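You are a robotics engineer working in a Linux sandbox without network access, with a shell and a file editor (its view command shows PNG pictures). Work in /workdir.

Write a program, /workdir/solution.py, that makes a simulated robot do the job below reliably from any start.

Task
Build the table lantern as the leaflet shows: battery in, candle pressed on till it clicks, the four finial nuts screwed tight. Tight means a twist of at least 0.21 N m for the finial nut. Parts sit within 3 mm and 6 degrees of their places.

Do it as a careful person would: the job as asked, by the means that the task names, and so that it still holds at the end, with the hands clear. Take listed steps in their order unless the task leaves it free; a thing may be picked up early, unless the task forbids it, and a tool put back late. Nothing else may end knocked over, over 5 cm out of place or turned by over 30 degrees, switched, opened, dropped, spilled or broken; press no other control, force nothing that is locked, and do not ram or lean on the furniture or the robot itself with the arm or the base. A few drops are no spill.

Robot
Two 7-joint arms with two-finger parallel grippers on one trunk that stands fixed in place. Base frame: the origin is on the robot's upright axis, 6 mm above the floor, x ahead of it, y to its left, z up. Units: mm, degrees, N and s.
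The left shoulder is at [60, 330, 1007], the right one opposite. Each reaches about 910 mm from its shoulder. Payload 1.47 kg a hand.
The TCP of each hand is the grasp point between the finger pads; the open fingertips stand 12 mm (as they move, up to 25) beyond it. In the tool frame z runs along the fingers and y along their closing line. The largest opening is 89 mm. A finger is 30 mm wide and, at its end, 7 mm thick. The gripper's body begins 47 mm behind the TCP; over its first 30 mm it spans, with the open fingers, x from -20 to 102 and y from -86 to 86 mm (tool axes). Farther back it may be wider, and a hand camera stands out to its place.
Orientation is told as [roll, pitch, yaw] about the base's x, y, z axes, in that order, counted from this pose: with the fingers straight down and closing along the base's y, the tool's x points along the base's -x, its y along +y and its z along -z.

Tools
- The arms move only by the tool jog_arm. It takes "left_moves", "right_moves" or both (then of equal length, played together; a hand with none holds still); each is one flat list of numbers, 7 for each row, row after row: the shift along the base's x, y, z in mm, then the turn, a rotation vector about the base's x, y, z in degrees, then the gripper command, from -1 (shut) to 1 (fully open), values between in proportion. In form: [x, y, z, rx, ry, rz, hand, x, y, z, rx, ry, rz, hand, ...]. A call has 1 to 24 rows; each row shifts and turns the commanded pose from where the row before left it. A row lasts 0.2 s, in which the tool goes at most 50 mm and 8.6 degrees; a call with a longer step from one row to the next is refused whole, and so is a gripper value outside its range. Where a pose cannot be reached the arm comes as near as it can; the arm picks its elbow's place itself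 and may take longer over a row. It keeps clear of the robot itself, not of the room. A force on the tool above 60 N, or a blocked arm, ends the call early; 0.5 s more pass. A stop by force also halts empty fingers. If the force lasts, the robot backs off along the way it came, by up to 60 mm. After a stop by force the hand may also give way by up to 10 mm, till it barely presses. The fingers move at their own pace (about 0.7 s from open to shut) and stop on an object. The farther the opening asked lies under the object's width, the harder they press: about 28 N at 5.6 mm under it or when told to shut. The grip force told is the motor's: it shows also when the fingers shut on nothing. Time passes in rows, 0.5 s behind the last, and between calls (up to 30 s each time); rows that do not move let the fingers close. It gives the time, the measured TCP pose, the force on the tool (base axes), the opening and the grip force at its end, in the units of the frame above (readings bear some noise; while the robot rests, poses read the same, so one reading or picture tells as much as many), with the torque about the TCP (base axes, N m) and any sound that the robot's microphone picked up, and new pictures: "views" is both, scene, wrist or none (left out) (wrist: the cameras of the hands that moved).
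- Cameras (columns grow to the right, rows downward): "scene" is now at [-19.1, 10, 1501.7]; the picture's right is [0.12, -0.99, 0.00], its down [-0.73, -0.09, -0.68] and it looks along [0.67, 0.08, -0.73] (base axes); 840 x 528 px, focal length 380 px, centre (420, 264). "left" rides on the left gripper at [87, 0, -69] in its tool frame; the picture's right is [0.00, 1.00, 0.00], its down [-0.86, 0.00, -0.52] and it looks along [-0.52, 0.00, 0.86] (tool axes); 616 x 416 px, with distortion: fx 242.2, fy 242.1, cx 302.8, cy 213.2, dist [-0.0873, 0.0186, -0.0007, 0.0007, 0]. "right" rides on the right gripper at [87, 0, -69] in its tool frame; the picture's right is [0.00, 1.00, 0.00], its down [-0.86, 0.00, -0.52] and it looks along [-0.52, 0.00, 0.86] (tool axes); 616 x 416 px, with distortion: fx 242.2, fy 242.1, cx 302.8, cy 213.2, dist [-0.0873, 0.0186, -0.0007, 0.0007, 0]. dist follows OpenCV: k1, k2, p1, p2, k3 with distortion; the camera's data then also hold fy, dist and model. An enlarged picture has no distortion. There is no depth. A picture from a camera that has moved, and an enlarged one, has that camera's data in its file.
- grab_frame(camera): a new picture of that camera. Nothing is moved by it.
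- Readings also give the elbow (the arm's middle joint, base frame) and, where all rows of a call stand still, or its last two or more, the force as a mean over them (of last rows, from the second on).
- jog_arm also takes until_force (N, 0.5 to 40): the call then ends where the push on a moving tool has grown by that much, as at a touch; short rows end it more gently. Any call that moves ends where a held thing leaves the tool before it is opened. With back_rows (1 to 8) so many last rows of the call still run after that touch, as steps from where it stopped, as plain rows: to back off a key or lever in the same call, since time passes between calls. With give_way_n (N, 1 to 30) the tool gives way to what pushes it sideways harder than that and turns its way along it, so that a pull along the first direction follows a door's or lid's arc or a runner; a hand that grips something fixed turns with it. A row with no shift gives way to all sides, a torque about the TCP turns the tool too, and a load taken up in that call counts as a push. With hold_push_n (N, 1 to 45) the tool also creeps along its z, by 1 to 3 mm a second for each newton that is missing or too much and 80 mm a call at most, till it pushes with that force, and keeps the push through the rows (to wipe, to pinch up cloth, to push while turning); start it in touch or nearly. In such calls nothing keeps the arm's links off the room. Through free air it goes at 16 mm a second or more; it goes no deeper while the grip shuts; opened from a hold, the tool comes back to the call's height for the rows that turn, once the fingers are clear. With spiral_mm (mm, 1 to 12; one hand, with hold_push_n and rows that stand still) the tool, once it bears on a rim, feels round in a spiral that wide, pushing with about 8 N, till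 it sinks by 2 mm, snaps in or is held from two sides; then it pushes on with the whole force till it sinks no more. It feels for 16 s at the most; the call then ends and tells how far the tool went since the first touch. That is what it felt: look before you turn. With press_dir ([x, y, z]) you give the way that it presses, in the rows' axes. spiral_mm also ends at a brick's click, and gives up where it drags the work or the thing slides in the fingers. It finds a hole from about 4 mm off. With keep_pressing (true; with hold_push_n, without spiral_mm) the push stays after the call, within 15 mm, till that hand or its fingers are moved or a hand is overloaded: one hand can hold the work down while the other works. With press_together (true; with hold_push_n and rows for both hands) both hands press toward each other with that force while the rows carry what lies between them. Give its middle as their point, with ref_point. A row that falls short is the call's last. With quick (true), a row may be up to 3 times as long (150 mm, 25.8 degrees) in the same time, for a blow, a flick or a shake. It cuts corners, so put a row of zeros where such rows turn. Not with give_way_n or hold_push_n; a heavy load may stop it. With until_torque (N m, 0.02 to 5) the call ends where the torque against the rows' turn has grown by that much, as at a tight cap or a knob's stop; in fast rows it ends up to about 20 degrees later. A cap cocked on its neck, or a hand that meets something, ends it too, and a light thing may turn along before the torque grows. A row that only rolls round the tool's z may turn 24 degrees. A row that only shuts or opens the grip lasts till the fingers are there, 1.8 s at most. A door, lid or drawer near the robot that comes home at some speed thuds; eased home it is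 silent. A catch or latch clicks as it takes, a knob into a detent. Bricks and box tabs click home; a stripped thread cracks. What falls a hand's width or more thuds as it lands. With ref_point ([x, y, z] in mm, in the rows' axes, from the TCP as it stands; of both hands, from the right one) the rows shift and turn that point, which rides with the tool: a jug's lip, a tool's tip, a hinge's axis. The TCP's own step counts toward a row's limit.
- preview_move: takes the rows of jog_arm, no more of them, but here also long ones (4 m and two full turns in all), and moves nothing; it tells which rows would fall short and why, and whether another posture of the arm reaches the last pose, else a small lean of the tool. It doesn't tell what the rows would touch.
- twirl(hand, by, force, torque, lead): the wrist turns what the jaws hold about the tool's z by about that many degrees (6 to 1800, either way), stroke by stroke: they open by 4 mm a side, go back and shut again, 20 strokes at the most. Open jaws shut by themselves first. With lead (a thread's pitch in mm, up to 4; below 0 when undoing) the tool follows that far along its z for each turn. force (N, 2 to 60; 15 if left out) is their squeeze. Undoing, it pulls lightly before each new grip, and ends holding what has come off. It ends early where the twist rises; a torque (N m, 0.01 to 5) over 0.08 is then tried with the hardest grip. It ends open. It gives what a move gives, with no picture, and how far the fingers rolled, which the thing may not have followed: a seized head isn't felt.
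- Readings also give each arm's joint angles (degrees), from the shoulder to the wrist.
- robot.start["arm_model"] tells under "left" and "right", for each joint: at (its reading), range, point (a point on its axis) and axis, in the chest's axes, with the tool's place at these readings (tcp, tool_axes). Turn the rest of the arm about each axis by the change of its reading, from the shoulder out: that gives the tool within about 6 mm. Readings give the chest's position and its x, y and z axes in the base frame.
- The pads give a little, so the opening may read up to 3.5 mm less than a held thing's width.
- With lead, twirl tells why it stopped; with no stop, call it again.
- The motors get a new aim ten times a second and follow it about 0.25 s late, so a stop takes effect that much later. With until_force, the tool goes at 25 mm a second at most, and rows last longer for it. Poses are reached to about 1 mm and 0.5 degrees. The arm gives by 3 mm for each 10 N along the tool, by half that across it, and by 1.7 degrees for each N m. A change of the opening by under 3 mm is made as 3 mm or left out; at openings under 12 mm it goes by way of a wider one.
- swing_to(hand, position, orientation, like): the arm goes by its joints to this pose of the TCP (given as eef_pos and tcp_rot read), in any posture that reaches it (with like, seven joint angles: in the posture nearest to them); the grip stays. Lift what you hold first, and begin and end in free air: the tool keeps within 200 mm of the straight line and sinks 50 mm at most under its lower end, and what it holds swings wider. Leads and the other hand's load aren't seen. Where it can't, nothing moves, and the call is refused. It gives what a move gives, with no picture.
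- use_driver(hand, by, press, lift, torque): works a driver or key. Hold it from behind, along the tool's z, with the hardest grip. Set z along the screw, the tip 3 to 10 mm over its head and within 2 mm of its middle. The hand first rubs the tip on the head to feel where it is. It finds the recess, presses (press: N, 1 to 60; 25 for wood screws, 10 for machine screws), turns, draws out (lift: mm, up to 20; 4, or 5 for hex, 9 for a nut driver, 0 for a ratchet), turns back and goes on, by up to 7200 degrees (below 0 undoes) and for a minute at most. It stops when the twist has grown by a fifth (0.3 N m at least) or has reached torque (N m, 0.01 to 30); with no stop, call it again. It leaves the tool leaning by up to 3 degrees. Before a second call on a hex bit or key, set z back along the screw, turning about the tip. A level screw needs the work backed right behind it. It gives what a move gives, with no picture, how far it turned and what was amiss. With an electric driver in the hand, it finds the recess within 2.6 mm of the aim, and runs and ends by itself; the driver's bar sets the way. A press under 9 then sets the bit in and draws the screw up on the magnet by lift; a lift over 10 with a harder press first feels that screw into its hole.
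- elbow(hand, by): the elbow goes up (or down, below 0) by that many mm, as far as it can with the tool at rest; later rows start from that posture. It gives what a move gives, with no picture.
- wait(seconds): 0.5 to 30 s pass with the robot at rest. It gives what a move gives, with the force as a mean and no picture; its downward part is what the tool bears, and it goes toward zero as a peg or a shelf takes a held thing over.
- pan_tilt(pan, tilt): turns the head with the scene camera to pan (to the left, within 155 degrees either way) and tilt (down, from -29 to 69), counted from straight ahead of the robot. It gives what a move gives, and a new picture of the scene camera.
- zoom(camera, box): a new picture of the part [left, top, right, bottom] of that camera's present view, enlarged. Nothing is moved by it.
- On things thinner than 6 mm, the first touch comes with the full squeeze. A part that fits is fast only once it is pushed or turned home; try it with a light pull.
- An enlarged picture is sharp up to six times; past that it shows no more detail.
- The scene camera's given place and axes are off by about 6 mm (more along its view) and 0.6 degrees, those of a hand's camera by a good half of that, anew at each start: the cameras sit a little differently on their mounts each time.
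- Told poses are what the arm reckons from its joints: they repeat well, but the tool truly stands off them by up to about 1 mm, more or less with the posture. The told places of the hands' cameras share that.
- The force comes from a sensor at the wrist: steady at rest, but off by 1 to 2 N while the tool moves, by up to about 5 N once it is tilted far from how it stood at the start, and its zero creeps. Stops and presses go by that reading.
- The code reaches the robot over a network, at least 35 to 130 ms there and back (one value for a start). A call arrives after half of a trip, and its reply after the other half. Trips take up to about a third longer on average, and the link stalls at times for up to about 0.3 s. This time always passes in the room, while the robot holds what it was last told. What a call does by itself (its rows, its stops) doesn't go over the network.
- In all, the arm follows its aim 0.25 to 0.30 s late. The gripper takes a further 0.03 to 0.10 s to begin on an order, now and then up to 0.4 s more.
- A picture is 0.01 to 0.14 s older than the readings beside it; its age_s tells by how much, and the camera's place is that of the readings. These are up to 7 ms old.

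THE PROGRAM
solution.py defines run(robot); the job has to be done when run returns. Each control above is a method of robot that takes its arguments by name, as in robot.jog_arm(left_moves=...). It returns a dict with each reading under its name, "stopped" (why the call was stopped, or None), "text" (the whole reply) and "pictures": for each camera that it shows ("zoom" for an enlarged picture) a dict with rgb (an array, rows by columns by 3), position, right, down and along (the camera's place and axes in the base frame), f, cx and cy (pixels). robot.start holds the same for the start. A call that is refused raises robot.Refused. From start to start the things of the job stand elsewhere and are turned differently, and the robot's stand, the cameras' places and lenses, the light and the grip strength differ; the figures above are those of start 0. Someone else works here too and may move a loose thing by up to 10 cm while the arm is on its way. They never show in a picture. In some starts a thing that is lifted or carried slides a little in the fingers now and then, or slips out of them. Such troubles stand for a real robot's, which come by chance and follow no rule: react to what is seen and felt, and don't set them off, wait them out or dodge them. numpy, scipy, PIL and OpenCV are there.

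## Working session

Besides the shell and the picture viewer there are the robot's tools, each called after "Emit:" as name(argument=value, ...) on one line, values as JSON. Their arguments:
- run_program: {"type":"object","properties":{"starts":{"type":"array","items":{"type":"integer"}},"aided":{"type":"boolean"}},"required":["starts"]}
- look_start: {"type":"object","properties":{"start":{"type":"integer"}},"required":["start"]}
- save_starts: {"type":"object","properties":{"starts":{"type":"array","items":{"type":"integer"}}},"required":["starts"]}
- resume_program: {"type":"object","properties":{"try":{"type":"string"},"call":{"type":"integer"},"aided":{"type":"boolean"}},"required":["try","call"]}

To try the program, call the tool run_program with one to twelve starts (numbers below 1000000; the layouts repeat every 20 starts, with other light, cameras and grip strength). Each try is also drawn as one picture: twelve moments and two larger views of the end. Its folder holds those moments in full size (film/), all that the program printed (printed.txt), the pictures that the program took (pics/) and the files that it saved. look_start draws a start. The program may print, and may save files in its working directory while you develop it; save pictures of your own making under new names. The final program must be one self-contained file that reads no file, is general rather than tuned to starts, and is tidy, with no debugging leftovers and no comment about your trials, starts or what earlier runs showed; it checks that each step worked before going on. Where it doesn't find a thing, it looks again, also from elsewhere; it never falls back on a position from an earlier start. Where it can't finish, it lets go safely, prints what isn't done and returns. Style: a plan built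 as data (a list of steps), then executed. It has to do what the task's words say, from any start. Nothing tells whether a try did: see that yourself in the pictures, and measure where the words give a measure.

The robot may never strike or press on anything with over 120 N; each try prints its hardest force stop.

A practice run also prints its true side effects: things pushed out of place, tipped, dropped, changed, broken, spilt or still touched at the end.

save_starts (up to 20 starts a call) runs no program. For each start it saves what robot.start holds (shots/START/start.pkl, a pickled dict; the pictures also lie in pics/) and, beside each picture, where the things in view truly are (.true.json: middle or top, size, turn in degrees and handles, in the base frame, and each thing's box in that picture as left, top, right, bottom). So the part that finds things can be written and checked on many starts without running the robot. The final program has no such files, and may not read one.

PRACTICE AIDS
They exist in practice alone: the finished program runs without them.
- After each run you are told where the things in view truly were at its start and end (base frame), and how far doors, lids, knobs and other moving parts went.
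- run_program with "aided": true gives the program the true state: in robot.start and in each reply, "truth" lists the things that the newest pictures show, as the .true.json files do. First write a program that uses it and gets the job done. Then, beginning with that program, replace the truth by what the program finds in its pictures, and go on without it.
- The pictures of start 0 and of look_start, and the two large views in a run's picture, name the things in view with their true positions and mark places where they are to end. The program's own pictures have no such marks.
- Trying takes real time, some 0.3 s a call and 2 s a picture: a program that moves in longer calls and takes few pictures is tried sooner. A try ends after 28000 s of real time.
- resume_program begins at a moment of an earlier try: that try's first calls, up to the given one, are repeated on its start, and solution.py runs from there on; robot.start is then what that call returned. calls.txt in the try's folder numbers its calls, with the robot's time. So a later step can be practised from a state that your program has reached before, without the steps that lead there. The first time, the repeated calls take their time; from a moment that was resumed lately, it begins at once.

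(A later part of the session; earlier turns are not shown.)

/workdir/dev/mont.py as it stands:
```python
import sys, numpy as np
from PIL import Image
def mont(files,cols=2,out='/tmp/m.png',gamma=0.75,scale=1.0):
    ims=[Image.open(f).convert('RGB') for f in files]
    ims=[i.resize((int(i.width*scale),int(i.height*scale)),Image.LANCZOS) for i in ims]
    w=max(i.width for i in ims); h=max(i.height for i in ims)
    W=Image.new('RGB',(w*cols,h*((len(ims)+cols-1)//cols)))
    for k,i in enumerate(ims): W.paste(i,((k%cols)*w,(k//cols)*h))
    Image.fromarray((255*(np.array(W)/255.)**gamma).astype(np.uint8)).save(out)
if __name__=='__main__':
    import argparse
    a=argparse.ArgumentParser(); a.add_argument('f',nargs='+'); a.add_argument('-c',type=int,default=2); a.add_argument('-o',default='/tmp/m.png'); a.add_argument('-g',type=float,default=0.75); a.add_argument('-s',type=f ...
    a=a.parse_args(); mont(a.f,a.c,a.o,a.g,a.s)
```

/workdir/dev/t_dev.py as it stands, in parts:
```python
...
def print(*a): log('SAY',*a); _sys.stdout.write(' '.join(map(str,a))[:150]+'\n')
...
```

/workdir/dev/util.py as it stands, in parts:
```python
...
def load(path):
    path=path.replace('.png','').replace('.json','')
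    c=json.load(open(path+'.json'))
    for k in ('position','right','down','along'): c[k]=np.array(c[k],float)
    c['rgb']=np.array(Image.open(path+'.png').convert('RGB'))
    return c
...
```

```bash
cd /workdir/dev && cat src/70_seat.py; cat /tmp/nov.py
```

```text
# ---------------------------------------------------------------- taking, carrying and putting down

LOOPS = (1.0, 1.5, 2.0, 2.5, 3.0)   # radii with which a blocked part feels for its way


def take(job, way):
    """Picks the part up."""
    part, kind, hand = way.part, way.part.kind, job.use(way.hand)
    tool = part.straightened @ way.take @ inv(way.hold)
    bottom, top = np.sort(part.corners[:, 2])[[0, -1]] - carry(tool, hand_shape(kind.gape).skin)[:, 2].min()
    hand.grip(kind.gape)
    hand.travel(hand.eased(shift(z=max(top + 22, bottom + 85)) @ tool, way.hold[:3, 3]), job.things())
    sight_loose(job, part)
    pose = part.straightened @ way.take
    tool = pose @ inv(way.hold)
    if not hand.follow([hand.eased(shift(z=top + 6) @ tool, way.hold[:3, 3]), tool], 5, until_force=5):
        hand.settle(tool, tolerance=0.5)
    elif norm(step_between(hand.pose, tool)) > 3:
        hand.failures.append(tool)
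        raise Setback(f"the fingers met something above the {kind.name}")
    hand.grip(0)
    if not kind.width - 4 < hand.opening < kind.width + 2:
        raise Setback(f"the fingers did not close on the {kind.name}")
    job.loose.remove(part)
    job.way, hand.load, hand.hold = way, part, inv(hand.pose) @ pose
    hand.hold[1, 3] = way.hold[1, 3]
    hand.move(14 * UP, 5)


def sight_hold(job, hand, views):
    """Measures how the part sits in the fingers; it may have slid down or swung between the pads."""
    part, pads = hand.load, hand.pose @ shift(z=17)
    part.pose = hand.pose @ hand.hold
    spread, pivot = np.array([2, 0.6, 2, 0.8, 2, 0.8 * (part.kind.fold > 0)]), carry(inv(part.pose), pads[:3, 3])
    for drops, swings in (((0,), (0,)), ((-4, 0, 4, 8, 12), (-8, -4, 0, 4, 8))):
        starts = [shift(z=-drop) @ pads @ turn(y=swing) @ inv(pads) @ hand.pose @ hand.hold for drop in drops for swing in swings]
        part.pose = hand.pose @ hand.hold
        share = fit_best(views, part, starts, job.things(), spread, 2.5, pivot)
        if share > 0.7:
            break
    hand.hold = inv(hand.pose) @ part.pose
    part.expect(0.3 * spread, pivot)


def sight_lantern(job, views, others):
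    """Fits the lantern, and the far cameras to it."""
    lantern = job.lantern
    lantern.pose = upright(*lantern.place[:2], job.table.place[2], yaw_of(lantern.pose))
    fit(views, [lantern.expect((1.5, 1.5, 0.6, 0, 0, 0.6))], others, slack=3)
    if support(views, lantern, others, least=0) < SEEN:
        raise Setback("the lantern is not where it was")
    for view in views:
        view.sag.expect(view.sag.spread / 4)


def sight_load(job, hand, seat, close):
    """Measures the held part and the lantern in the same pictures; from close by, only the mouth of the guide counts."""
    part, lantern = hand.load, job.lantern
    mouth = carry(seat @ shift(z=part.kind.gates[0]), part.shape.corners[::2])
    views = job.views(np.r_[part.corners, carry(lantern.pose, mouth)], 14)
    sight_lantern(job, views, [part, *job.loose])
    sight_hold(job, hand, views)
    if close:
        near = Body(lantern.shape.between(mouth.min(0) - 20, mouth.max(0) + 20), lantern.pose, (1, 1, 0.6, 0, 0, 0.3))
        for view in views[1:]:
            view.sag.expect(FAR_SAG)
        fit(views, [part, near], job.loose, slack=1.2)
        lantern.pose, hand.hold = near.pose, inv(hand.pose) @ part.pose


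def tool_over(hand, target, height):
    """The tool's pose that holds its load this high over the target."""
    return hand.eased(shift(z=height) @ target @ inv(hand.hold), hand.hold[:3, 3])


def aim(hand, target, height):
    goal = tool_over(hand, target, height)
    if hand.follow([goal], 4, until_force=5):
        raise Setback(f"the {hand.load.kind.name} met something on its way down")
    hand.settle(goal, hand.hold[:3, 3])
    hand.tare = hand.force
    log("aimed", to_vector(inv(target) @ hand.load.pose))


def bring_over(job, way, seat):
    """Sets the held part exactly over the mouth of its guide."""
    hand, lantern, gate = way.hand, job.lantern, way.part.kind.gates[0]
    clear, put = lantern.shape.corners[-1, 2] + 20 - seat[2, 3], None
    while put is None or not np.allclose(put, way.put):
        put = way.put
        hand.travel(tool_over(hand, lantern.pose @ seat @ put, clear), job.things())
        sight_load(job, hand, seat @ put, close=False)
        if way.part.shape.apart(way.hold, hand.hold) > 3:
            way.hold = hand.hold
            plan_put(job, way, seat)
    descent = [tool_over(hand, lantern.pose @ seat @ put, height) for height in np.linspace(clear, gate + 14, 5)]
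    if hand.follow(descent, 5, until_force=5):
        raise Setback(f"the {way.part.kind.name} met something on its way down")
    sight_load(job, hand, seat @ put, close=True)
    aim(hand, lantern.pose @ seat @ put, gate + 3)


def wriggle(hand, radius, guided):
    """Presses lightly and leads the held part's foot round a small loop; a guided part is swayed about the grip."""
    start, foot = hand.pose, hand.load.place
    size = norm(hand.load.shape.corners[-1, :2])
    poses = []
    for index in range(11):
        offset = carry(turn(z=45 * index + 100 * radius), (radius * (0 < index < 10), 0, 0))
        twist = min(30 * radius / size, 2.5) * np.sin(0.4 * np.pi * index) * (hand.load.kind.fold > 0)
        sway = np.degrees(np.cross(offset, UP) / (start[2, 3] - foot[2])) if guided else np.zeros(3)
        poses.append(stepped(start, np.r_[offset * (not guided) - 2 * UP, sway + twist * UP]))
    hand.follow(poses)


def lower(hand, target, gates, goal, enough):
    """Lowers the held part toward the goal's height over the target, slowly at each gate.

    Where it is blocked above the height that is enough, it feels for its way. Returns the height that it got to."""
    part, blocked_at, tries = hand.load, np.inf, 0
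    while True:
        hand.relax()
        height, steps = part.place[2] - target[2, 3], []
        while height > goal or not steps:
            pace = 1 if any(-2 < height - gate < 8 for gate in (*gates, 0)) else min(5, max(1, height - goal))
            steps.append(np.r_[0, 0, -pace, 0, 0, 0])
            height -= pace
        hand.jog(steps, until_force=3.5)
        height = part.place[2] - target[2, 3]
        log("lower", goal, to_vector(inv(target) @ part.pose), hand.force - hand.tare)
        if height < enough:
            return height
        blocked_at, tries = height, 0 if height < blocked_at - 2 else tries + 1
        if tries == len(LOOPS):
            raise Setback(f"the {part.kind.name} does not go in")
        hand.relax()
        wriggle(hand, LOOPS[tries], guided=part.kind is POST and height < 60)


def put_down(job, seat):
    """Puts the held part on a free spot, from which it can be taken anew for this seat."""
    way, hand, part = job.way, job.way.hand, job.way.part
    spot = plan_rest(job, way, seat)
    if spot is None and part.kind.topples:
        spot = plan_rest(job, way, seat, lying=True)
    if spot is None:
        raise Setback(f"there is no room to put the {part.kind.name} down")
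    gate = 10 * (part.kind.store == "rack")
    hand.travel(tool_over(hand, spot, gate + 25), job.things())
    sight_hold(job, hand, job.views(part.corners))
    aim(hand, spot, gate + 4)
    lower(hand, spot, (gate,), goal=-5, enough=5)
    hand.let_go()
    part.pose = spot
    job.loose.insert(0, part)
    job.way = None


# ---------------------------------------------------------------- seating and fastening

TIGHT = 0.21        # N m
SNUG = 0.27         # N m, the twist aimed at
FIRM = 48.0         # N, enough for any push fit
SEATED = 2.0        # mm


def set_home(job, way, seat):
    """Guides the part down to its seat, or as far as the hand can follow it."""
    hand, kind = way.hand, way.part.kind
    if way.fall:
        lower(hand, job.lantern.pose @ seat, kind.gates, goal=way.fall, enough=kind.fall + 6)
    elif lower(hand, job.lantern.pose @ seat, kind.gates, goal=-6, enough=6) > SEATED:
        sight_load(job, hand, seat, close=False)
        lower(hand, job.lantern.pose @ seat, kind.gates, goal=-6, enough=SEATED)


def set_on(job, way, seat):
    """Sets the part on what it is to be fastened to."""
    gates = way.part.kind.gates
    lower(way.hand, job.lantern.pose @ seat, gates, goal=gates[0] - 9, enough=gates[0] - 2)


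def start_in(job, way, seat):
    """Starts the battery in its tight ring."""
    way.hand.move(-6 * UP, 1, until_force=3)
    way.hand.press(9)


def inspect(job, part, seat):
    """Looks how high a part that has been let go sits over its seat; it counts as lost if it is not there."""
    lantern, kind = job.lantern, part.kind
    if job.busy:
        job.busy.rise(lantern.place[2] + max(lantern.shape.corners[-1, 2], seat[2, 3] + kind.height + 8) + 42)
    starts = [lantern.pose @ seat @ shift(z=height) for height in np.arange(0, min(kind.gates[0], 70) + 2, 4)]
    last, part.pose = part.pose, starts[0]
    views = job.views(np.r_[part.corners, carry(starts[-1], part.shape.corners)], 25)
    sight_lantern(job, views, [part, *job.loose])
    if fit_best(views, part, starts, job.things(), (0.7, 0.7, 2, 1, 1, 1.5 * (kind.fold > 0)), 2) < SEEN - 0.1:
        part.pose, job.way = last, None
        job.lost.append(part)
        raise Setback(f"the {kind.name} is not on its seat")
    log("inspect", kind.name, to_vector(inv(lantern.pose @ seat) @ part.pose))
    return (inv(lantern.pose @ seat) @ part.pose)[2, 3]


def come_onto(job, part, seat, opening, tips):
    """Brings an upright hand over a placed part, with its fingertips so high above the part's underside."""
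    hold = inv(shift(*part.kind.grips[0][:2], tips) @ DOWN @ shift(z=-fingertips(opening)))
    target = upright(*(job.lantern.pose @ seat)[:2, 3], part.place[2], yaw_of(job.lantern.pose @ seat))
    for hand in sorted(job.hands, key=lambda hand: hand is not job.busy):
        spin = best_of((merit(job, Way(part, hand, hold), target @ spin, 4), spin) for spin in part.kind.turns)
        if spin is not None:
            break
    else:
        raise Setback(f"no hand can get at the {part.kind.name}")
    clear = max(job.lantern.corners[-1, 2], part.corners[:, 2].max()) + 15 - target[2, 3] - tips
    job.use(hand).travel(hand.eased(shift(z=clear) @ target @ spin @ inv(hold), hold[:3, 3]), [*job.things(), part])
    hand.grip(max(opening, 30))
    height = inspect(job, part, seat)
    tool = job.lantern.pose @ seat @ shift(z=height) @ spin @ inv(hold)
    hand.grip(opening)
    if hand.follow([hand.eased(shift(z=rise) @ tool, hold[:3, 3]) for rise in np.linspace(clear, 0, 5)], 5, until_force=5):
        raise Setback(f"the fingers met something above the {part.kind.name}")
    hand.settle(tool, hold[:3, 3], tolerance=0.5)
    hand.tare = hand.force
    return hand


def press_on_top(job, part, seat, opening, top, force, done=lambda: False):
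    """Presses with the fingertips on the part, top mm above its underside."""
    hand = come_onto(job, part, seat, opening, top + 5)
    hand.move(-10 * UP, 1.5, until_force=4)
    hand.press(force, done)
    hand.move(8 * UP, 4)


def nudge(job, part, seat, height):
    """Helps a part down that has stuck short of its seat."""
    press_on_top(job, part, seat, 9 * (part.kind is POST), part.kind.height, 12)


def press_in(job, part, seat, height):
    press_on_top(job, part, seat, 0, 21, FIRM)


def click_on(job, part, seat, height):
    def clicked():
        return any(word in sound for sound in job.link.sounds for word in ("snap", "click"))
    if not clicked() or height > SEATED:
        press_on_top(job, part, seat, 20, 55, FIRM, clicked)
    if not clicked():
        raise Setback("the candle does not click")


def turning(degrees, rows=1):
    return [np.r_[0, 0, 0, -degrees * UP]] * rows


def regrip_nut(hand):
    """Turns the open hand back and takes the hardest grip; returns the torque that it read before."""
    hand.grip(NUT.gape)
    hand.jog(turning(min(hand.roll(hand.pose) - 50, 0) / 12, 12) + turning(0))
    idle = hand.torque[2]
    hand.grip(0)
    hand.relax()
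    return idle


def tighten(job, hand):
    """Turns the nut on by small steps and returns the most twist that it has borne.

    It stops where the lantern turns along. Where the pads slip early, they hold better in a long brisk stroke."""
    idle, twists, yaw = regrip_nut(hand), [0.0], yaw_of(job.lantern.pose)
    for step in range(1, 13):
        hand.jog(turning(4) + turning(0, 2))
        twists.append(hand.torque[2] - idle)
        if step % 3 == 0:
            relocate(job, job.lantern, "lantern")
        if np.mean(twists[-2:]) >= SNUG or abs(wrap(yaw_of(job.lantern.pose) - yaw)) > 4:
            log("twists", np.array(twists))
            log("along", wrap(yaw_of(job.lantern.pose) - yaw))
            return max(twists)
    log("twists", np.array(twists))
    log("along", wrap(yaw_of(job.lantern.pose) - yaw))
    for asked in (SNUG, TIGHT + 0.03, TIGHT + 0.01):
        regrip_nut(hand)
        if max(twists) < asked and "torque" in str(hand.jog(turning(8, 8), until_torque=asked)):
            twists.append(asked)
        hand.jog(turning(16, 6))
    log("stroke", max(twists))
    return max(twists)


def screw_tight(job, part, seat, height):
    """Runs the nut down its thread and tightens it."""
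    hand = come_onto(job, part, seat, NUT.gape, NUT.tips)
    for _ in range(4):
        if job.link("twirl", hand=hand.side, by=1800, force=20, torque=0.12, lead=1.0)["stopped"]:
            break
    twist = tighten(job, hand)
    hand.grip(NUT.gape)
    relocate(job, job.lantern, "lantern")
    if twist < TIGHT:
        raise Setback(f"the nut bears only {twist:.2f} N m")


def mount(job, kind, index, insert, fasten):
    """Fetches a part, seats it, fastens it and checks it; after a setback it goes on from where the part is."""
    seat = kind.seats[index]
    for _ in range(5):
        if job.way is None:
            take(job, choose_way(job, kind, seat))
        if job.way.put is not None or job.way.hand.load is None:
            break
        put_down(job, seat)
    else:
        raise Setback(f"the {kind.name} cannot be gripped for its seat")
    way, part = job.way, job.way.part
    if way.hand.load is not None:
        bring_over(job, way, seat)
        job.link.sounds.clear()
        insert(job, way, seat @ way.put)
        way.hand.let_go()
    height = inspect(job, part, seat)
    if fasten is not nudge or height > SEATED:
        fasten(job, part, seat, height)
        if inspect(job, part, seat) > SEATED:
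            raise Setback(f"the {kind.name} does not sit down on its seat")
    job.lantern.shape = Shape().include(job.lantern.shape).include(kind.shape, seat)
    job.way = None
TINTS = np.array([[1, 1, 1], [1.5, 0, -1.5], [-1, 2, -1]]).T / 3
def foreign(view, things):
    tints = cv2.resize(view.tones, None, fx=0.5, fy=0.5, interpolation=cv2.INTER_AREA) @ TINTS
    lines, columns = np.indices(tints.shape[:2])
    flat = (np.stack([columns, lines], -1) * 2 + 0.5 - view.centre) / view.focal
    rays = np.dstack([flat, np.ones(lines.shape)]) @ view.pose[:3, :3].T
    depths = np.array([thing.hits(view.pose[:3, 3], rays.reshape(-1, 3)).reshape(lines.shape) for thing in [*things, *view.screens]])
    depth = np.minimum(depths.min(0), 1e4)
    normals = np.cross(*np.gradient(rays * depth[..., None], axis=(0, 1)))
    faces = np.where(depth < 1e4, 3 * depths.argmin(0) + np.abs(normals).argmax(-1), -1)
    oddness = np.full(lines.shape, 9.0)
    for face in np.unique(faces[faces >= 0]):
        mask = faces == face
        near = cv2.dilate(mask.astype(np.uint8), np.ones((3, 3))) > 0
        usual = np.median(tints[mask], axis=0)
        spread = 1.5 * np.median(np.abs(tints[mask] - usual), axis=0) + (0.05, 0.012, 0.008)
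        oddness[near] = np.minimum(oddness[near], norm((tints[near] - usual) / spread, axis=1))
    return depth, oddness
```

```bash
cd /workdir/dev && cat t_dev.py res.sh o_lib.py build.py pic.py lg.sh; cat /tmp/a.py; ls /workdir /workdir/dev
```

```text
# ======== development wrapper (not part of the final program)
import builtins as _bi, pickle as _pk, time as _time, sys as _sys, os as _os, io as _io, traceback as _tb
np.set_printoptions(precision=2,suppress=True,linewidth=200)
_CFG={}
_N=[0]; _LOG=[None]; _JOB=[None]; _PICS=[True]
def log(*a):
    _bi.print("[%d]"%_N[0],*a,file=_LOG[0] or _sys.stdout,flush=True)
class _Rec:
    def __init__(s,robot):
        s.r=robot; s.start=robot.start; s.Refused=robot.Refused; s.f=open('rec.pkl','wb'); s.dump('start',{},robot.start)
    def dump(s,name,kw,r):
        r=dict(r)
        if 'pictures' in r:
            r['pictures']={k:{**v,'rgb':cv2.imencode('.png',np.asarray(v['rgb']),[cv2.IMWRITE_PNG_COMPRESSION,1])[1]} for k,v in r['pictures'].items()}
        _pk.dump((name,kw,r),s.f); s.f.flush()
    def __getattr__(s,name):
        def call(**kw):
            _N[0]+=1
            try: r=getattr(s.r,name)(**kw)
            except s.Refused as e:
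                s.dump(name,kw,{'refused':str(e)}); log('REFUSED',name,e); raise
            s.dump(name,kw,r); _note(name,kw,r); return r
        return call
def _note(name,kw,r):
    if name in ('zoom','grab_frame','pan_tilt','wait'): return
    side=kw.get('hand') or ('left' if 'left_moves' in kw else 'right' if 'right_moves' in kw else (_JOB[0].busy.side if _JOB[0] and _JOB[0].busy else 'left'))
    extra=[l for l in r.get('text','').split('\n') if not l.startswith(('t:','left_','right_','chest','head','left joints','right joints'))and l.strip()]
    m=np.reshape(kw.get(side+'_moves',np.zeros(7)),(-1,7))
    log('  .',name[:5],side[0],len(m),m[:,:3].sum(0).round(1),{k:v for k,v in kw.items() if 'moves' not in k and k not in('hand','like','position','orientation')} or '','t',r['t'],r[side+'_eef_pos'],r[side+'_tcp_rot'],'F',r[side+'_contact_force'],'w',r[side+'_grip_width'],' | '.join(extra).replace("stopped in row","STOP").replace("the force on the tool changed by as much as was asked; the commanded pose now lies","")[:600])
def _overlay(view,bodies,others):
    im=cv2.resize((255*(view.rgb/255.)**0.7).astype(np.uint8),None,fx=1.5,fy=1.5,interpolation=cv2.INTER_CUBIC)
    for b,c in zip(bodies,itertools.cycle([(0,255,0),(0,200,255),(255,0,255)])):
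        for u,v in view.pixels(carry(b.pose,view.visible(b,[*bodies,*others])[:,:3])):
            cv2.circle(im,(int(round(((u+.5)*1.5-.5)*16)),int(round(((v+.5)*1.5-.5)*16))),14,c,-1,cv2.LINE_AA,4)
    return im
def _dump(tag,views,bodies,others):
    if not _PICS[0]: return
    ims=[_overlay(v,bodies,others) for v in views[:3]]; h=max(i.shape[0] for i in ims)
    cv2.imwrite('dbg_%04d_%s.jpg'%(_N[0],tag),np.concatenate([np.pad(i,((0,h-len(i)),(0,0),(0,0))) for i in ims],1)[...,::-1],[cv2.IMWRITE_JPEG_QUALITY,88])
def _name(b): return b.kind.name.split()[-1] if hasattr(b,'kind') else 'lantern' if _JOB[0] and b is _JOB[0].lantern else 'body'
_depth=[0]; _track=track; _fit=fit; _perform=perform
def track(views,body,others,*a,**k):
    _depth[0]+=1; before=body.pose
    try: s=_track(views,body,others,*a,**k)
    finally: _depth[0]-=1
    log('track',_name(body),a[:2],'sup %.2f'%s,np.array([support([v],body,others,0) for v in views[:4]]),to_vector(body.pose),'moved',to_vector(inv(before)@body.pose)); _dump('track',views,[body],others); return s
_fit_best=fit_best
def fit_best(views,body,starts,others,*a,**k):
    _depth[0]+=1; before=body.pose
    try: s=_fit_best(views,body,starts,others,*a,**k)
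    finally: _depth[0]-=1
    if _depth[0]==0:
        log('best',_name(body),len(starts),'sup %.2f'%s,np.array([support([v],body,others,0) for v in views[:4]]),'moved',to_vector(inv(before)@body.pose)); _dump('best',views,[body,_JOB[0].lantern],others)
    return s
def fit(views,bodies,others=(),**k):
    before=[b.pose for b in bodies]; _fit(views,bodies,others,**k)
    if _depth[0]==0:
        for b,p in zip(bodies,before): log('fit',_name(b),'sup',np.array([support([v],b,[*bodies,*others],0) for v in views[:4]]),to_vector(b.pose),'moved',to_vector(inv(p)@b.pose))
        for c in k.get('cameras',()): log('   mount',c.name,to_vector(c.mount.pose))
        if len(bodies)>1 or k.get('cameras'): _dump('fit',views,bodies,others)
class _P(_pk.Pickler):
    def persistent_id(s,o):
        if isinstance(o,Link): return 'link'
        if isinstance(o,Kind): return 'kind:'+o.name
        if isinstance(o,type) and globals().get(o.__name__) is o and o.__module__==Job.__module__: return 'class:'+o.__name__
class _U(_pk.Unpickler):
    def persistent_load(s,i):
        return s.link if i=='link' else [k for k in KINDS if k.name==i[5:]][0] if i.startswith('kind:') else globals()[i[6:]]
def perform(job,step):
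    i=PLAN.index(step) if step in PLAN else -1
    with open('state_%02d.pkl'%i,'wb') as f: _P(f).dump((_N[0],job))
    log('STEP',i,step.name,'t',job.link.reading['t'],'cpu %.0f'%_time.process_time(),'real %.0f'%(_time.time()-_T0))
    return _perform(job,step)
def print(*a): log('SAY',*a); _sys.stdout.write(' '.join(map(str,a))[:150]+'\n')
def _restore(robot,path):
    u=_U(open(path,'rb')); u.link=Link(robot); _N[0],job=u.load(); return job
def _main(robot,cfg):
    global _T0
    _T0=_time.time(); first=0
    if cfg.get('state'): job=_restore(robot,cfg['state']); first=int(cfg['state'][-6:-4])
    else: job=Job(robot)
    _JOB[0]=job
    if cfg.get('pre'): cfg['pre'](job)
    execute(job,[s for i,s in enumerate(PLAN) if first<=i<cfg.get('until',99) and i not in cfg.get('skip',())])
    if cfg.get('post'): cfg['post'](job)
    log('END t',job.link.reading['t'],'cpu %.0f'%_time.process_time(),'real %.0f'%(_time.time()-_T0))
def run(robot):
    cv2.setNumThreads(1); _LOG[0]=open('log.txt','w'); _pk.dump({k:v for k,v in _CFG.items() if not callable(v)},open('cfg.pkl','wb'))
    try: _main(_Rec(robot),_CFG)
    except Exception: log(_tb.format_exc()); _sys.stdout.write(_tb.format_exc()[-500:])
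#!/bin/bash
# res.sh RUN STEP [extra python]: builds solution.py to resume at that step's saved state; prints try and call
d=$(ls -d /workdir/runs/$1*); s=$(printf '%s/state_%02d.pkl' $d $2)
printf '_CFG.update(state="%s")\n%s\n' "$s" "$3" > /workdir/dev/c.py
cd /workdir/dev; python3 build.py t_dev.py c.py; echo $(basename $d) $(grep "STEP $2 " $d/log.txt | head -1)
import replay; from replay import *
def state(name,step):
    u=replay._U(open(rundir(name)+'/state_%02d.pkl'%step,'rb')); u.link=None; return u.load()
def ortho(view,pose,xr,yr,s,tick=20):
    xs,ys=np.meshgrid(np.arange(*xr,1/s),np.arange(yr[1],yr[0],-1/s))
    px=view.pixels(carry(pose,np.stack([xs,ys,0*xs],-1))).astype(np.float32)
    im=cv2.remap((255*(view.rgb/255)**0.7).astype(np.uint8),px,None,cv2.INTER_CUBIC)
    for x in range(xr[0],xr[1],tick): cv2.putText(im,str(x),(int((x-xr[0])*s),22),0,0.35,(0,255,0)); cv2.line(im,(int((x-xr[0])*s),0),(int((x-xr[0])*s),10),(0,255,0))
    for y in range(yr[0],yr[1],tick): cv2.putText(im,str(y),(12,int((yr[1]-y)*s)),0,0.35,(0,255,0)); cv2.line(im,(0,int((yr[1]-y)*s)),(10,int((yr[1]-y)*s)),(0,255,0))
    return im
"""python3 build.py [tail.py ...]: concatenates src/* (and dev tails) into solution.py"""
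import glob,sys,os
here=os.path.dirname(os.path.abspath(__file__))
parts=[open(f).read().strip('\n') for f in sorted(glob.glob(here+'/src/*.py'))]
parts+=[open(os.path.join(here,f)).read().strip('\n') for f in sys.argv[1:]]
open(here+'/../solution.py','w').write('\n\n\n'.join(parts)+'\n')
compile(open(here+'/../solution.py').read(),'solution.py','exec')
print('built',sum(p.count('\n')+3 for p in parts),'lines')
"""pic.py RUN CALL [CALL...] [-c N] : montage of the pictures of those calls (my numbering) -> /tmp/m.png"""
import sys,glob,pickle,cv2,argparse,os
sys.path.insert(0,os.path.dirname(__file__))
from mont import mont
a=argparse.ArgumentParser(); a.add_argument('f',nargs='+'); a.add_argument('-c',type=int,default=2); a.add_argument('-g',type=float,default=0.75); a.add_argument('-s',type=float,default=1); a=a.parse_args()
files=[]
for spec in a.f:
    run,calls=spec.split(':'); d=glob.glob('/workdir/runs/'+run)[0]
    want=[c for c in calls.split(',')]
    first=int(open(d+'/log.txt').readline().split(']')[0][1:]) if pickle.load(open(d+'/cfg.pkl','rb')).get('state') else 0
    f=open(d+'/rec.pkl','rb'); i=first; got={}
    try:
        while any(c.isdigit() and c not in got for c in want):
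            n,k,r=pickle.load(f)
            if str(i) in want:
                p=f'/tmp/p_{run}_{i}.png'; got[str(i)]=p
                cv2.imwrite(p,cv2.imdecode(list(r['pictures'].values())[0]['rgb'],1)[...,::-1])
            i+=1
    except EOFError: pass
    files+=[got[c] if c.isdigit() else glob.glob(d+'/dbg_%04d_*'%int(c[1:]))[0] for c in want]
mont(files,a.c,'/tmp/m.png',a.g,a.s)
#!/bin/bash
# lg.sh RUN FROMSTEP [TOSTEP] [width]
f=$(ls -d /workdir/runs/$1*)/log.txt
awk -v a=$2 -v b=${3:-$2} '/\] STEP /{s=$3} s>=a && s<=b' $f | sed 's/  */ /g; s/\[ /[/g; s/jog_a //' | cut -c1-${4:-230}
import sys; sys.path.insert(0,'/workdir/dev')
from o_lib import *
import time
exec(open('/tmp/nov.py').read())
ims=[]
for s,step,calls,kind in ((21,9,(490,492),SKIRT),(28,6,(355,356),POST),(25,16,(737,739),PANEL),(25,20,(983,984),NUT)):
    n,job=state('037_start%d'%s,step); job.stores['tray'].shape=TRAY
    job.loose.remove([p for p in job.loose if p.kind is kind][1 if s==28 else 0])
    for i,(nm,k,r) in enumerate(records(rundir('037_start%d'%s))):
        if i in calls:
            cam=[c for c in job.watchers if c.name==k['camera']][0]
            v=View(unpack(r)['pictures']['zoom'],cam.mount); t=time.time(); d,o=foreign(v,job.things()); log(time.time()-t)
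            a=cv2.resize(v.rgb.astype(np.uint8),(480,310)); b=cv2.resize(cv2.applyColorMap(np.clip(o/6*255,0,255).astype(np.uint8),cv2.COLORMAP_JET)[...,::-1],(480,310))
            ims.append(np.concatenate([a,b],1))
cv2.imwrite('/tmp/m.png',np.concatenate([np.concatenate(ims[i:i+2],1) for i in range(0,8,2)])[...,::-1])
/workdir:
dev
pics
runs
shots
solution.py
start0

/workdir/dev:
build.py
c.py
c_stats.py
e1.py
e2.py
e3.py
explib.py
grip_draw.py
joints.py
kin.py
lg.sh
lib.py
m_base.py
m_parts.py
m_parts2.py
m_rack.py
mont.py
o_lib.py
o_plan.py
o_survey.py
o_tray.py
pic.py
replay.py
res.sh
slides.py
src
src_v1
src_v2
stats.py
t_dev.py
t_survey.py
util.py
```

```bash
cd /workdir/dev && cat replay.py o_plan.py slides.py; ls /workdir/runs | tr '\n' ' '; df -h /workdir | tail -1; python3 pic.py '037_start21:490,492' '037_start25:737' '037_start28:355' -c 2 -s 1
```

```text
"""python3 replay.py RUN [STEP [UNTIL]]: replays a recorded try offline with the present source (pictures go to /tmp/rp)"""
import glob,sys,os,pickle,numpy as np,cv2
here=os.path.dirname(os.path.abspath(__file__))
for f in sorted(glob.glob(here+'/src/*.py'))+[here+'/t_dev.py']: exec(compile(open(f).read(),f,'exec'))
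class Diverged(BaseException): pass
def records(run):
    with open(run+'/rec.pkl','rb') as f:
        while True:
            try: yield pickle.load(f)
            except EOFError: return
def unpack(r):
    if 'pictures' in r: r['pictures']={k:{**v,'rgb':cv2.imdecode(v['rgb'],1)} for k,v in r['pictures'].items()}
    return r
class Replay:
    class Refused(Exception): pass
    def __init__(s,run,skip=0):
        s.it=records(run); s.start=unpack(next(s.it)[2])
        for _ in range(skip): s.start={**s.start,**{k:v for k,v in next(s.it)[2].items() if k!='pictures'}}
    def __getattr__(s,name):
        def call(**kw):
            n,k,r=next(s.it,(None,None,None)); _N[0]+=1
            if n!=name or k.get('camera')!=kw.get('camera'): raise Diverged('%d: recorded %s, asked %s'%(_N[0],n,name))
            if 'refused' in r: raise s.Refused(r['refused'])
            if VERBOSE: _note(name,k,r)
            return unpack(r)
        return call
VERBOSE=False
def rundir(name): return glob.glob(here+'/../runs/'+name+'*')[0]
def restore(name,step):
    run_=rundir(name); cfg=pickle.load(open(run_+'/cfg.pkl','rb'))
    def count(p):
        u=_U(open(p,'rb')); u.link=None; return u.load()[0]
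    path=run_+'/state_%02d.pkl'%step
    return Replay(run_,count(path)-(count(cfg['state']) if cfg.get('state') else 0)),path
def scratch():
    os.makedirs('/tmp/rp',exist_ok=True); os.chdir('/tmp/rp')
    for f in glob.glob('*'): os.remove(f)
if __name__=='__main__':
    a=sys.argv[1:]; step=int(a[1]) if len(a)>1 else 0
    robot,path=restore(a[0],step); scratch()
    try: _main(robot,{'state':path,'until':int(a[2]) if len(a)>2 else step+1})
    except Diverged as e: log('DIVERGED',e)
# offline: plans all grasps on the true layouts
import replay; from replay import *
import pickle,json,time
def make(k,edge=500,yaw0=0):
    class R: start=pickle.load(open('../shots/%d/start.pkl'%k,'rb'))
    job=Job(R); T={}
    for f in glob.glob('../shots/%d/pics/*.true.json'%k):
        for t in json.load(open(f))['things']: T.setdefault(t['name'],[]).append(t)
    z=T['lantern base'][0]['foot_top_z'][0]; job.table=Body(TABLE,upright(edge,10,z))
    for n,kind in (('top frame',FRAME),('lantern roof',ROOF),('lantern battery',BATTERY)):
        if n in T: t=T[n][0]; tray=upright(*t['centre'][:2],z,t['yaw']+90)@shift(*-kind.homes[0][:2,3]); break
    bs=[(t,62) for t in T.get('skirt board',[])]+[(t,-62) for t in T.get('lattice panel',[])]
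    ps=np.array([(turn(z=-(t['yaw']+90))@shift(*t['centre']))[:2,3]-(0,y) for t,y in bs]); yaw=bs[0][0]['yaw']+90
    rack=turn(z=yaw)@shift(ps[:,0].min()+75,ps[:,1].mean(),z)
    job.stores={'tray':Body(TRAY,tray),'rack':Body(RACK,rack)}
    job.lantern=Body(BASE,choose_workplace(job)@upright(6,0,0,yaw0))
    job.loose=[Part(kind,job.stores[kind.store].pose@h) for kind in KINDS for h in kind.homes]
    return job
def tag(way): return way.hand.side[0]+'%d%s%s'%(round(tilt_of(way.hold@DOWN)),'t%d'%round(tilt_of(way.take)) if tilt_of(way.take)>1 else '','f%d'%way.fall if way.fall else '')
def route(job,kind,seat):
    o=''
    for _ in range(4):
        try: way=choose_way(job,kind,seat)
        except Setback: return o+'FAIL',[p for p in job.loose if p.kind is kind][0]
        o+=tag(way)
        if way.put is not None: return o,way.part
        s=plan_rest(job,way,seat); s=plan_rest(job,way,seat,True) if s is None else s
        o+='>(%d,%d%s)'%(*s[:2,3],'' if s[2,2]>.5 else ' lying'); way.part.pose=s
    return o+'LOOP',way.part
if __name__=='__main__':
  for k in map(int,sys.argv[2:]):
    job=make(k,float(sys.argv[1])); out=[]; t=time.time()
    for kind in KINDS:
        o=kind.name.split()[-1][:4]+':'
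        for seat in kind.seats:
            r,part=route(job,kind,seat); o+=r
            job.loose.remove(part)
            if kind is NUT:
                hold=inv(shift(z=3)@DOWN@shift(z=-fingertips(36)))
                o+='/'+''.join(h.side[0].upper() for h in job.hands if any(merit(job,Way(part,h,hold),job.lantern.pose@seat@shift(z=6)@s,4) is not None for s in kind.turns))
            o+=' '; job.lantern.shape=Shape().include(job.lantern.shape).include(kind.shape,seat)
        out.append(o)
    log(k,job.lantern.place[:2].round(),' '.join(out),'%.0fs'%(time.time()-t))
import sys,re,glob,numpy as np
for d in sorted(sum([glob.glob('/workdir/runs/'+a+'*') for a in sys.argv[1:]],[])):
    out=[];first=False;step=None
    for l in open(d+'/log.txt'):
        if '] STEP ' in l: step=int(l.split()[2]); first=True
        if step is None or step<3: continue
        m=re.search(r'\] (fit|track) (\w+) .*moved \[(.*)\]',l)
        if m:
            v=np.array(m[3].split(),float)
            if m[1]=='fit' and first and m[2]!='lantern':
                first=False
                if np.linalg.norm(v[:3])>2.2 or np.linalg.norm(v[3:])>1.5: out.append(f'slide {step} {m[2]} {v.round(1)}')
            elif m[1]=='track' and np.linalg.norm(v[:3])>3.5 or m[2]=='lantern' and np.linalg.norm(v[:3])>3: out.append(f'moved {step} {m[2]} {v.round(1)}')
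        if 'SAY' in l or 'thud' in l or 'crack' in l: out.append(f'{step} '+re.sub(r'\s+',' ',l)[:110])
    print(d.split('/')[-1],'last step',step); print('\n'.join('   '+re.sub(r'\s+',' ',o) for o in out))
002_start1 003_start7 004_start7 005_start7 006_start7 007_start7 008_start7 009_start7 010_start7 011_start0 011_start2 011_start4 011_start6 012_start0 013_start1 014_start1 015_start1 016_start1 017_start1 018_start1 019_start1 020_start1 021_start1 022_start2 022_start3 022_start4 022_start5 022_start6 022_start7 022_start8 022_start9 023_start2 023_start3 023_start4 023_start6 024_start4 025_start4 026_start4 027_start4 028_start4 029_start4 030_start10 030_start11 030_start12 030_start13 030_start14 030_start15 030_start16 030_start17 030_start18 030_start19 030_start7 030_start8 031_start14 032_start14 033_start14 034_start14 035_start16 035_start17 036_start17 037_start20 037_start21 037_start22 037_start23 037_start24 037_start25 037_start26 037_start27 037_start28 037_start29 037_start30 037_start31 /dev/vda        252G  9.9G   72G  13% /
```

View /tmp/m.png

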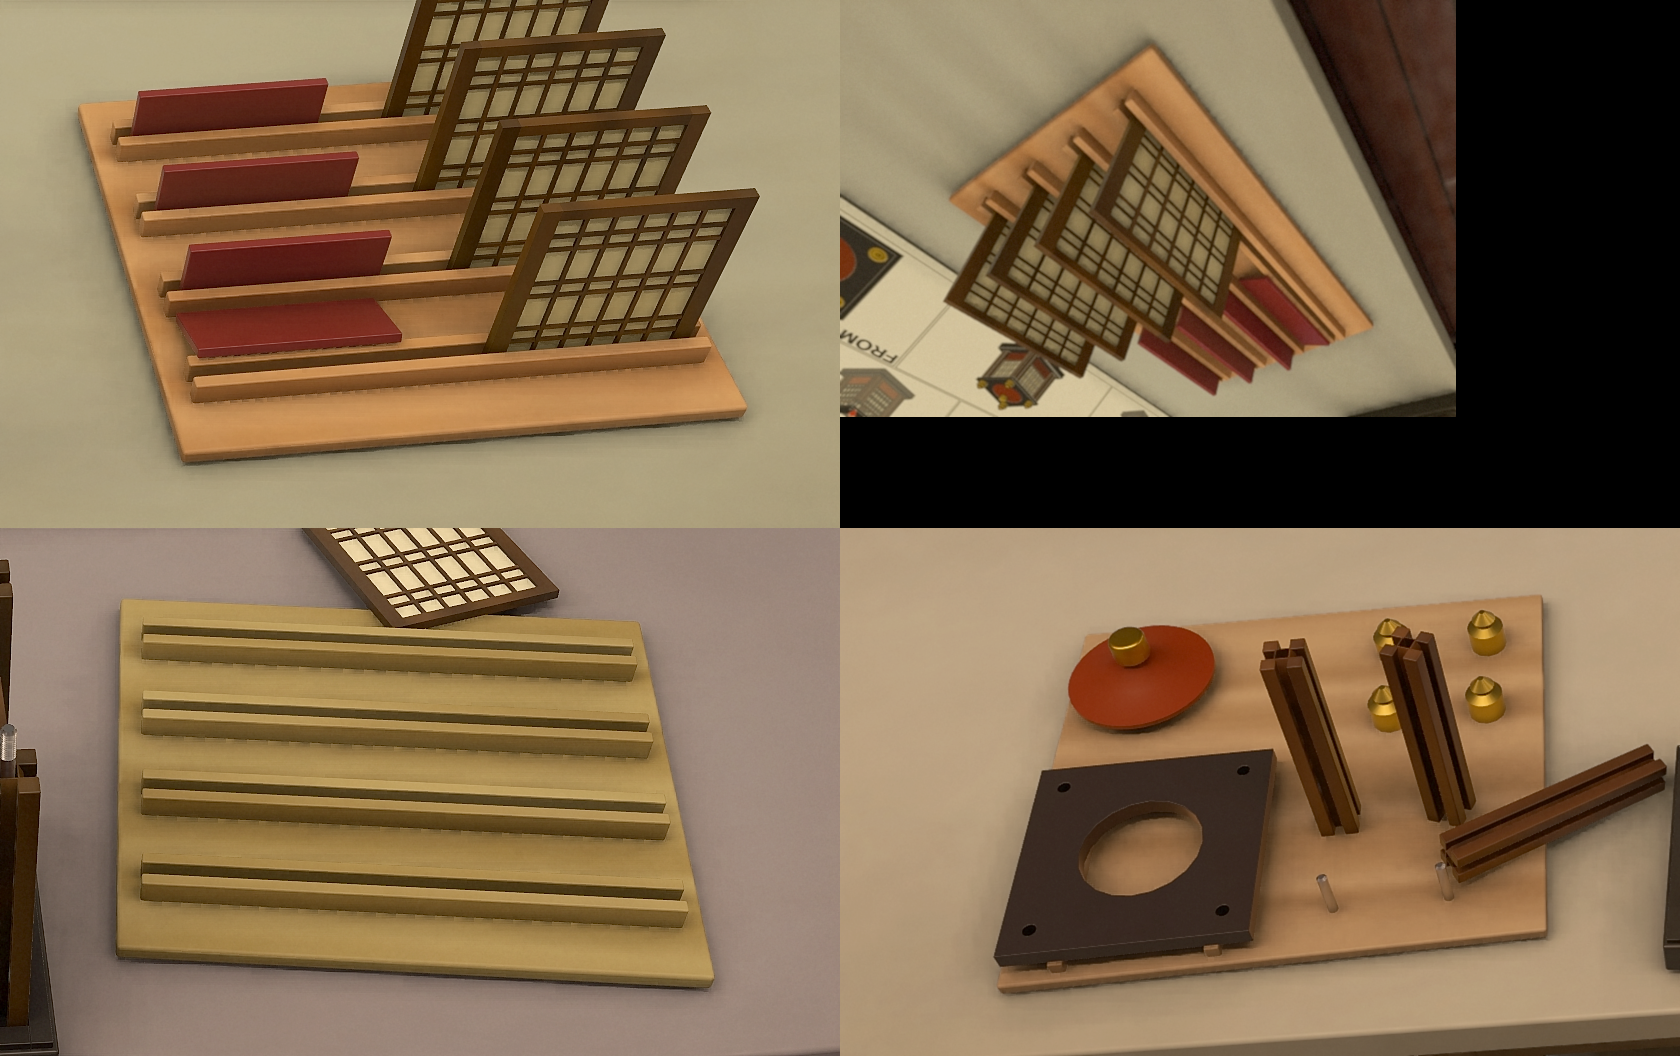

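```bash
cd /workdir/dev && for r in 035_start16 037_start21 037_start23 037_start24 037_start25 037_start28; do echo $r; grep -B3 "slipped out" ../runs/$r/log.txt | sed 's/  */ /g' | cut -c1-260; done; python3 - <<'E'
import pickle,numpy as np
np.set_printoptions(precision=1,suppress=True,linewidth=200)
s=pickle.load(open('/workdir/shots/0/start.pkl','rb'))
m=s['arm_model']['right']
for k,v in m.items(): print(k,np.array(v).round(2).tolist())
E
cat kin.py | head -60
```

```text
035_start16
[1152] . jog_a l 1 [0. 0. 0.] t 1995.1 [710.6, 479.6, 805.2] [0.0, 0.0, -171.3] F [1.9, -1.0, 0.8] w 21.6 
[1153] . jog_a l 3 [ 0. 0. 14.] t 1996.4 [709.9, 479.7, 819.1] [-0.1, 0.0, -171.3] F [1.4, -0.8, -0.5] w 21.6 
[1154] . jog_a l 18 [-107. -428.9 199.6] t 1999.0 [669.0, 313.5, 1014.7] [-0.4, -0.1, 174.6] F [1.8, -0.3, 0.5] w 0.0 heard: thud | STOP 11 (left hand): the held thing left the tool; the commanded pose is now the measured one
[1154] SAY roof: the roof has slipped out of the fingers
--
[1212] . jog_a l 1 [0. 0. 0.] t 2041.9 [674.2, 376.0, 804.8] [0.0, -0.1, 179.9] F [1.5, -0.2, 0.6] w 21.6 
[1213] . jog_a l 3 [ 0. 0. 14.] t 2043.1 [673.8, 375.5, 819.2] [0.0, -0.1, 179.9] F [1.7, -0.7, -0.5] w 21.6 
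[1214] . jog_a l 15 [ -71.8 -323.6 199.5] t 2044.3 [674.0, 376.1, 928.7] [-0.1, 0.0, 180.0] F [1.4, -0.6, 0.3] w 0.0 STOP 3 (left hand): the held thing left the tool; the commanded pose is now the measured one
[1214] SAY roof: the roof has slipped out of the fingers
037_start21
[472] . jog_a r 1 [0. 0. 0.] t 664.5 [591.4, -248.0, 802.4] [0.1, 0.0, -84.8] F [2.2, -0.5, 0.1] w 4.9 
[473] . jog_a r 3 [ 0. 0. 14.] t 665.7 [590.5, -248.0, 816.0] [0.0, 0.0, -84.8] F [0.4, -0.2, -0.5] w 4.9 
[474] . jog_a r 24 [ 29.6 169.7 183.1] t 667.3 [591.4, -247.6, 966.2] [0.1, 0.0, -84.8] F [0.6, -0.1, -0.5] w 0.0 STOP 5 (right hand): the held thing left the tool; the commanded pose is now the measured one
[474] SAY skirt board 1: the skirt board has slipped out of the fingers
037_start23
[461] . jog_a l 1 [0. 0. 0.] t 624.2 [623.0, 316.5, 874.3] [0.0, 0.3, 172.2] F [0.6, -0.1, 0.1] w 22.1 
[462] . jog_a l 3 [ 0. 0. 14.] t 625.4 [623.2, 316.7, 888.8] [0.0, 0.3, 172.2] F [0.7, 0.4, 0.0] w 22.1 
[463] . jog_a l 14 [ -92.2 -253. 183.5] t 628.2 [564.1, 154.7, 1069.5] [-0.1, 0.1, 178.7] F [0.7, 0.2, 0.3] w 0.0 heard: thud | STOP 11 (left hand): the held thing left the tool; the commanded pose is now the measured one
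[463] SAY post 4: the post has slipped out of the fingers
037_start24
[1204] . jog_a l 1 [0. 0. 0.] t 2072.5 [742.6, 445.0, 806.1] [0.1, -0.3, -174.7] F [-0.3, -0.2, 0.4] w 21.6 
[1205] . jog_a l 3 [ 0. 0. 14.] t 2073.7 [742.1, 445.0, 819.6] [0.0, -0.4, -174.7] F [-0.7, -0.6, -0.6] w 21.6 
[1206] . jog_a l 18 [-170.7 -427.6 199.9] t 2075.5 [738.6, 444.5, 998.9] [-0.2, 3.9, -174.6] F [-0.3, -0.2, 0.1] w 0.0 heard: thud | STOP 5 (left hand): the held thing left the tool; the commanded pose is now the measured one
[1206] SAY roof: the roof has slipped out of the fingers
037_start25
[719] . jog_a r 1 [0. 0. 0.] t 995.3 [753.2, -281.4, 857.1] [0.0, 0.0, -94.3] F [-0.5, 0.2, -0.2] w 4.8 
[720] . jog_a r 3 [ 0. 0. 14.] t 996.5 [753.0, -281.1, 871.5] [0.0, 0.0, -94.3] F [-0.9, 0.0, -0.4] w 4.8 
[721] . jog_a r 16 [-220.7 303.9 183.8] t 998.4 [741.8, -281.4, 1037.4] [6.0, 1.1, -94.2] F [-0.9, 0.3, -0.4] w 0.0 STOP 5 (right hand): the held thing left the tool; the commanded pose is now the measured one
[721] SAY lattice panel 4: the lattice panel has slipped out of the fingers
--
[974] . jog_a l 1 [0. 0. 0.] t 1571.4 [761.8, 278.3, 784.6] [0.1, 0.0, -172.1] F [0.2, 0.7, -1.6] w 22.9 
[975] . jog_a l 3 [ 0. 0. 14.] t 1572.6 [761.5, 278.4, 798.7] [0.1, 0.0, -172.1] F [0.1, 0.9, -2.0] w 22.9 
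[976] . jog_a l 16 [-225. -308.6 198.6] t 1575.0 [692.9, 184.9, 994.3] [-0.1, 0.0, 179.1] F [0.1, 0.9, -1.9] w 0.0 heard: thud | STOP 9 (left hand): the held thing left the tool; the commanded pose is now the measured one
[976] SAY finial nut 3 tight: the finial nut has slipped out of the fingers
037_start28
[342] . jog_a l 1 [0. 0. 0.] t 466.4 [534.1, 278.0, 881.0] [-0.2, -0.3, -172.3] F [-0.2, 0.0, 1.8] w 21.8 
[343] . jog_a l 3 [ 0. 0. 14.] t 467.6 [533.5, 277.6, 893.7] [-0.2, -0.3, -172.3] F [0.1, -0.1, -1.2] w 21.8 
[344] . jog_a l 13 [ 90.2 -212.9 185.1] t 471.1 [623.6, 66.3, 1079.2] [0.0, -0.1, -179.3] F [0.0, 0.2, -0.5] w 0.0 heard: thud | STOP 13 (left hand): the held thing left the tool; the commanded pose is now the measured one
[344] SAY post 2: the post has slipped out of the fingers
at [35.55, -7.13, -6.56, 115.88, -0.86, 71.2, -150.66]
range [[-175.0, 175.0], [-116.0, 118.0], [-175.0, 175.0], [-3.0, 181.0], [-175.0, 175.0], [-95.0, 178.0], [-175.0, 175.0]]
point [[60.0, -330.0, 0.0], [60.0, -330.0, 0.0], [30.4, -351.2, 290.7], [76.0, -325.9, 297.2], [381.0, -156.0, 260.2], [381.0, -156.0, 260.2], [447.3, -118.8, 163.2]]
axis [[0.0, 0.0, 1.0], [-0.58, 0.81, 0.0], [-0.1, -0.07, 0.99], [-0.49, 0.87, 0.01], [0.83, 0.46, -0.32], [-0.49, 0.87, 0.0], [0.0, 0.0, -1.0]]
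import numpy as np, pickle
from scipy.spatial.transform import Rotation as Rot
DOWN=np.diag([-1.,1.,-1.])
class Arm:
    def __init__(s,m,chest=np.array([0,0,1007.])):
        s.at=np.array(m['at']); s.pt=np.array(m['point'])+chest; s.ax=np.array(m['axis']); s.ax/=np.linalg.norm(s.ax,axis=1)[:,None]
        s.tcp=np.array(m['tcp'])+chest; s.R=np.array(m['tool_axes']).T; s.rng=np.array(m['range'])
    def fk(s,q):
        R=np.eye(3); t=np.zeros(3); pts=[];axs=[]
        for i in range(7):
            p=R@s.pt[i]+t; a=R@s.ax[i]; pts.append(p); axs.append(a)
            Q=Rot.from_rotvec(a*np.radians(q[i]-s.at[i])).as_matrix()
            R=Q@R; t=Q@(t-p)+p
        return R@s.tcp+t,R@s.R,np.array(pts),np.array(axs)
    def ik(s,p,R,q,n=100):
        q=np.array(q,float)
        for _ in range(n):
            P,Q,pts,axs=s.fk(q)
            e=np.r_[p-P,200*Rot.from_matrix(R@Q.T).as_rotvec()]
            if np.linalg.norm(e)<0.05: break
            J=np.r_[np.cross(axs,P-pts).T,200*axs.T]
            dq=np.degrees(J.T@np.linalg.solve(J@J.T+25*np.eye(6),e))
            q=np.clip(q+dq*min(1,10/np.abs(dq).max()),s.rng[:,0],s.rng[:,1])
        return q,np.linalg.norm(e)
def tool(yaw,pitch=0,roll=0): return Rot.from_euler('xyz',[roll,pitch,yaw],degrees=True).as_matrix()@DOWN
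if __name__=='__main__':
    np.set_printoptions(precision=1,suppress=True)
    s=pickle.load(open('shots/7/start.pkl','rb'))
    for h,sg in (('left',1),('right',-1)):
        A=Arm(s['arm_model'][h])
        for p in [(560,20,900),(560,20,1050),(610,-30*sg,1050),(700,250*sg,800),(780,350*sg,775)]:
            for yaw in (0,90,180,-90):
                best=None
                for j7 in (-120,0,120):
                    q0=A.at.copy(); q0[6]=j7
                    q,e=A.ik(np.array(p),tool(yaw),q0)
                    if best is None or e<best[1]-0.1: best=(q,e)
                print(h,p,yaw,best[0],round(best[1],1))
    import json
    lo=[]
    for i in range(20):
        th={}
        for c in ['scene','left','right']:
            for t in json.load(open(f'shots/{i}/pics/000_{c}.true.json'))['things']:
                th[(t['name'],tuple(t['centre']))]=t
        b=[t for t in th.values() if t['name']=='lantern base'][0]
        fr=[t for t in th.values() if t['name']=='top frame'][0]
        sk=[t for t in th.values() if t['name']=='skirt board']
        a=np.radians(fr['yaw']); ex=np.array([np.cos(a),np.sin(a)]); ey=np.array([-ex[1],ex[0]])
        f=np.array(fr['centre'][:2])
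        bat=f+ex*63+ey*175; nut=f+ex*188+ey*175
        print(i,b['centre'],b['yaw'],'tray yaw',fr['yaw'],'edge y',(f+ex*221-ey*78)[1].round(),(f+ex*221+ey*195)[1].round(),'rack',max(t['centre'][1] for t in sk)+70,'reach bat',np.hypot(*(bat-[60,330])).round(),'nut',np.hypot(*(nut-[60,330])).round(),'skirt',max(np.hypot(t['centre'][0]-60,t['centre'][1]+330) for t in sk).round(), 'table',b['foot_top_z'][0])Traceback (most recent call last):
  File "<stdin>", line 5, in <module>
numpy._core._exceptions._UFuncOutputCastingError: Cannot cast ufunc 'multiply' output from dtype('float64') to dtype('bool') with casting rule 'same_kind'
```

```bash
cd /workdir/dev && python3 - <<'E'
import sys; sys.path.insert(0,'.')
from mont import mont
mont(['../shots/%d/pics/000_scene.png'%k for k in (1,5,8,12)],2,'/tmp/m.png',0.8,1)
E
```

```text
(no output)
```

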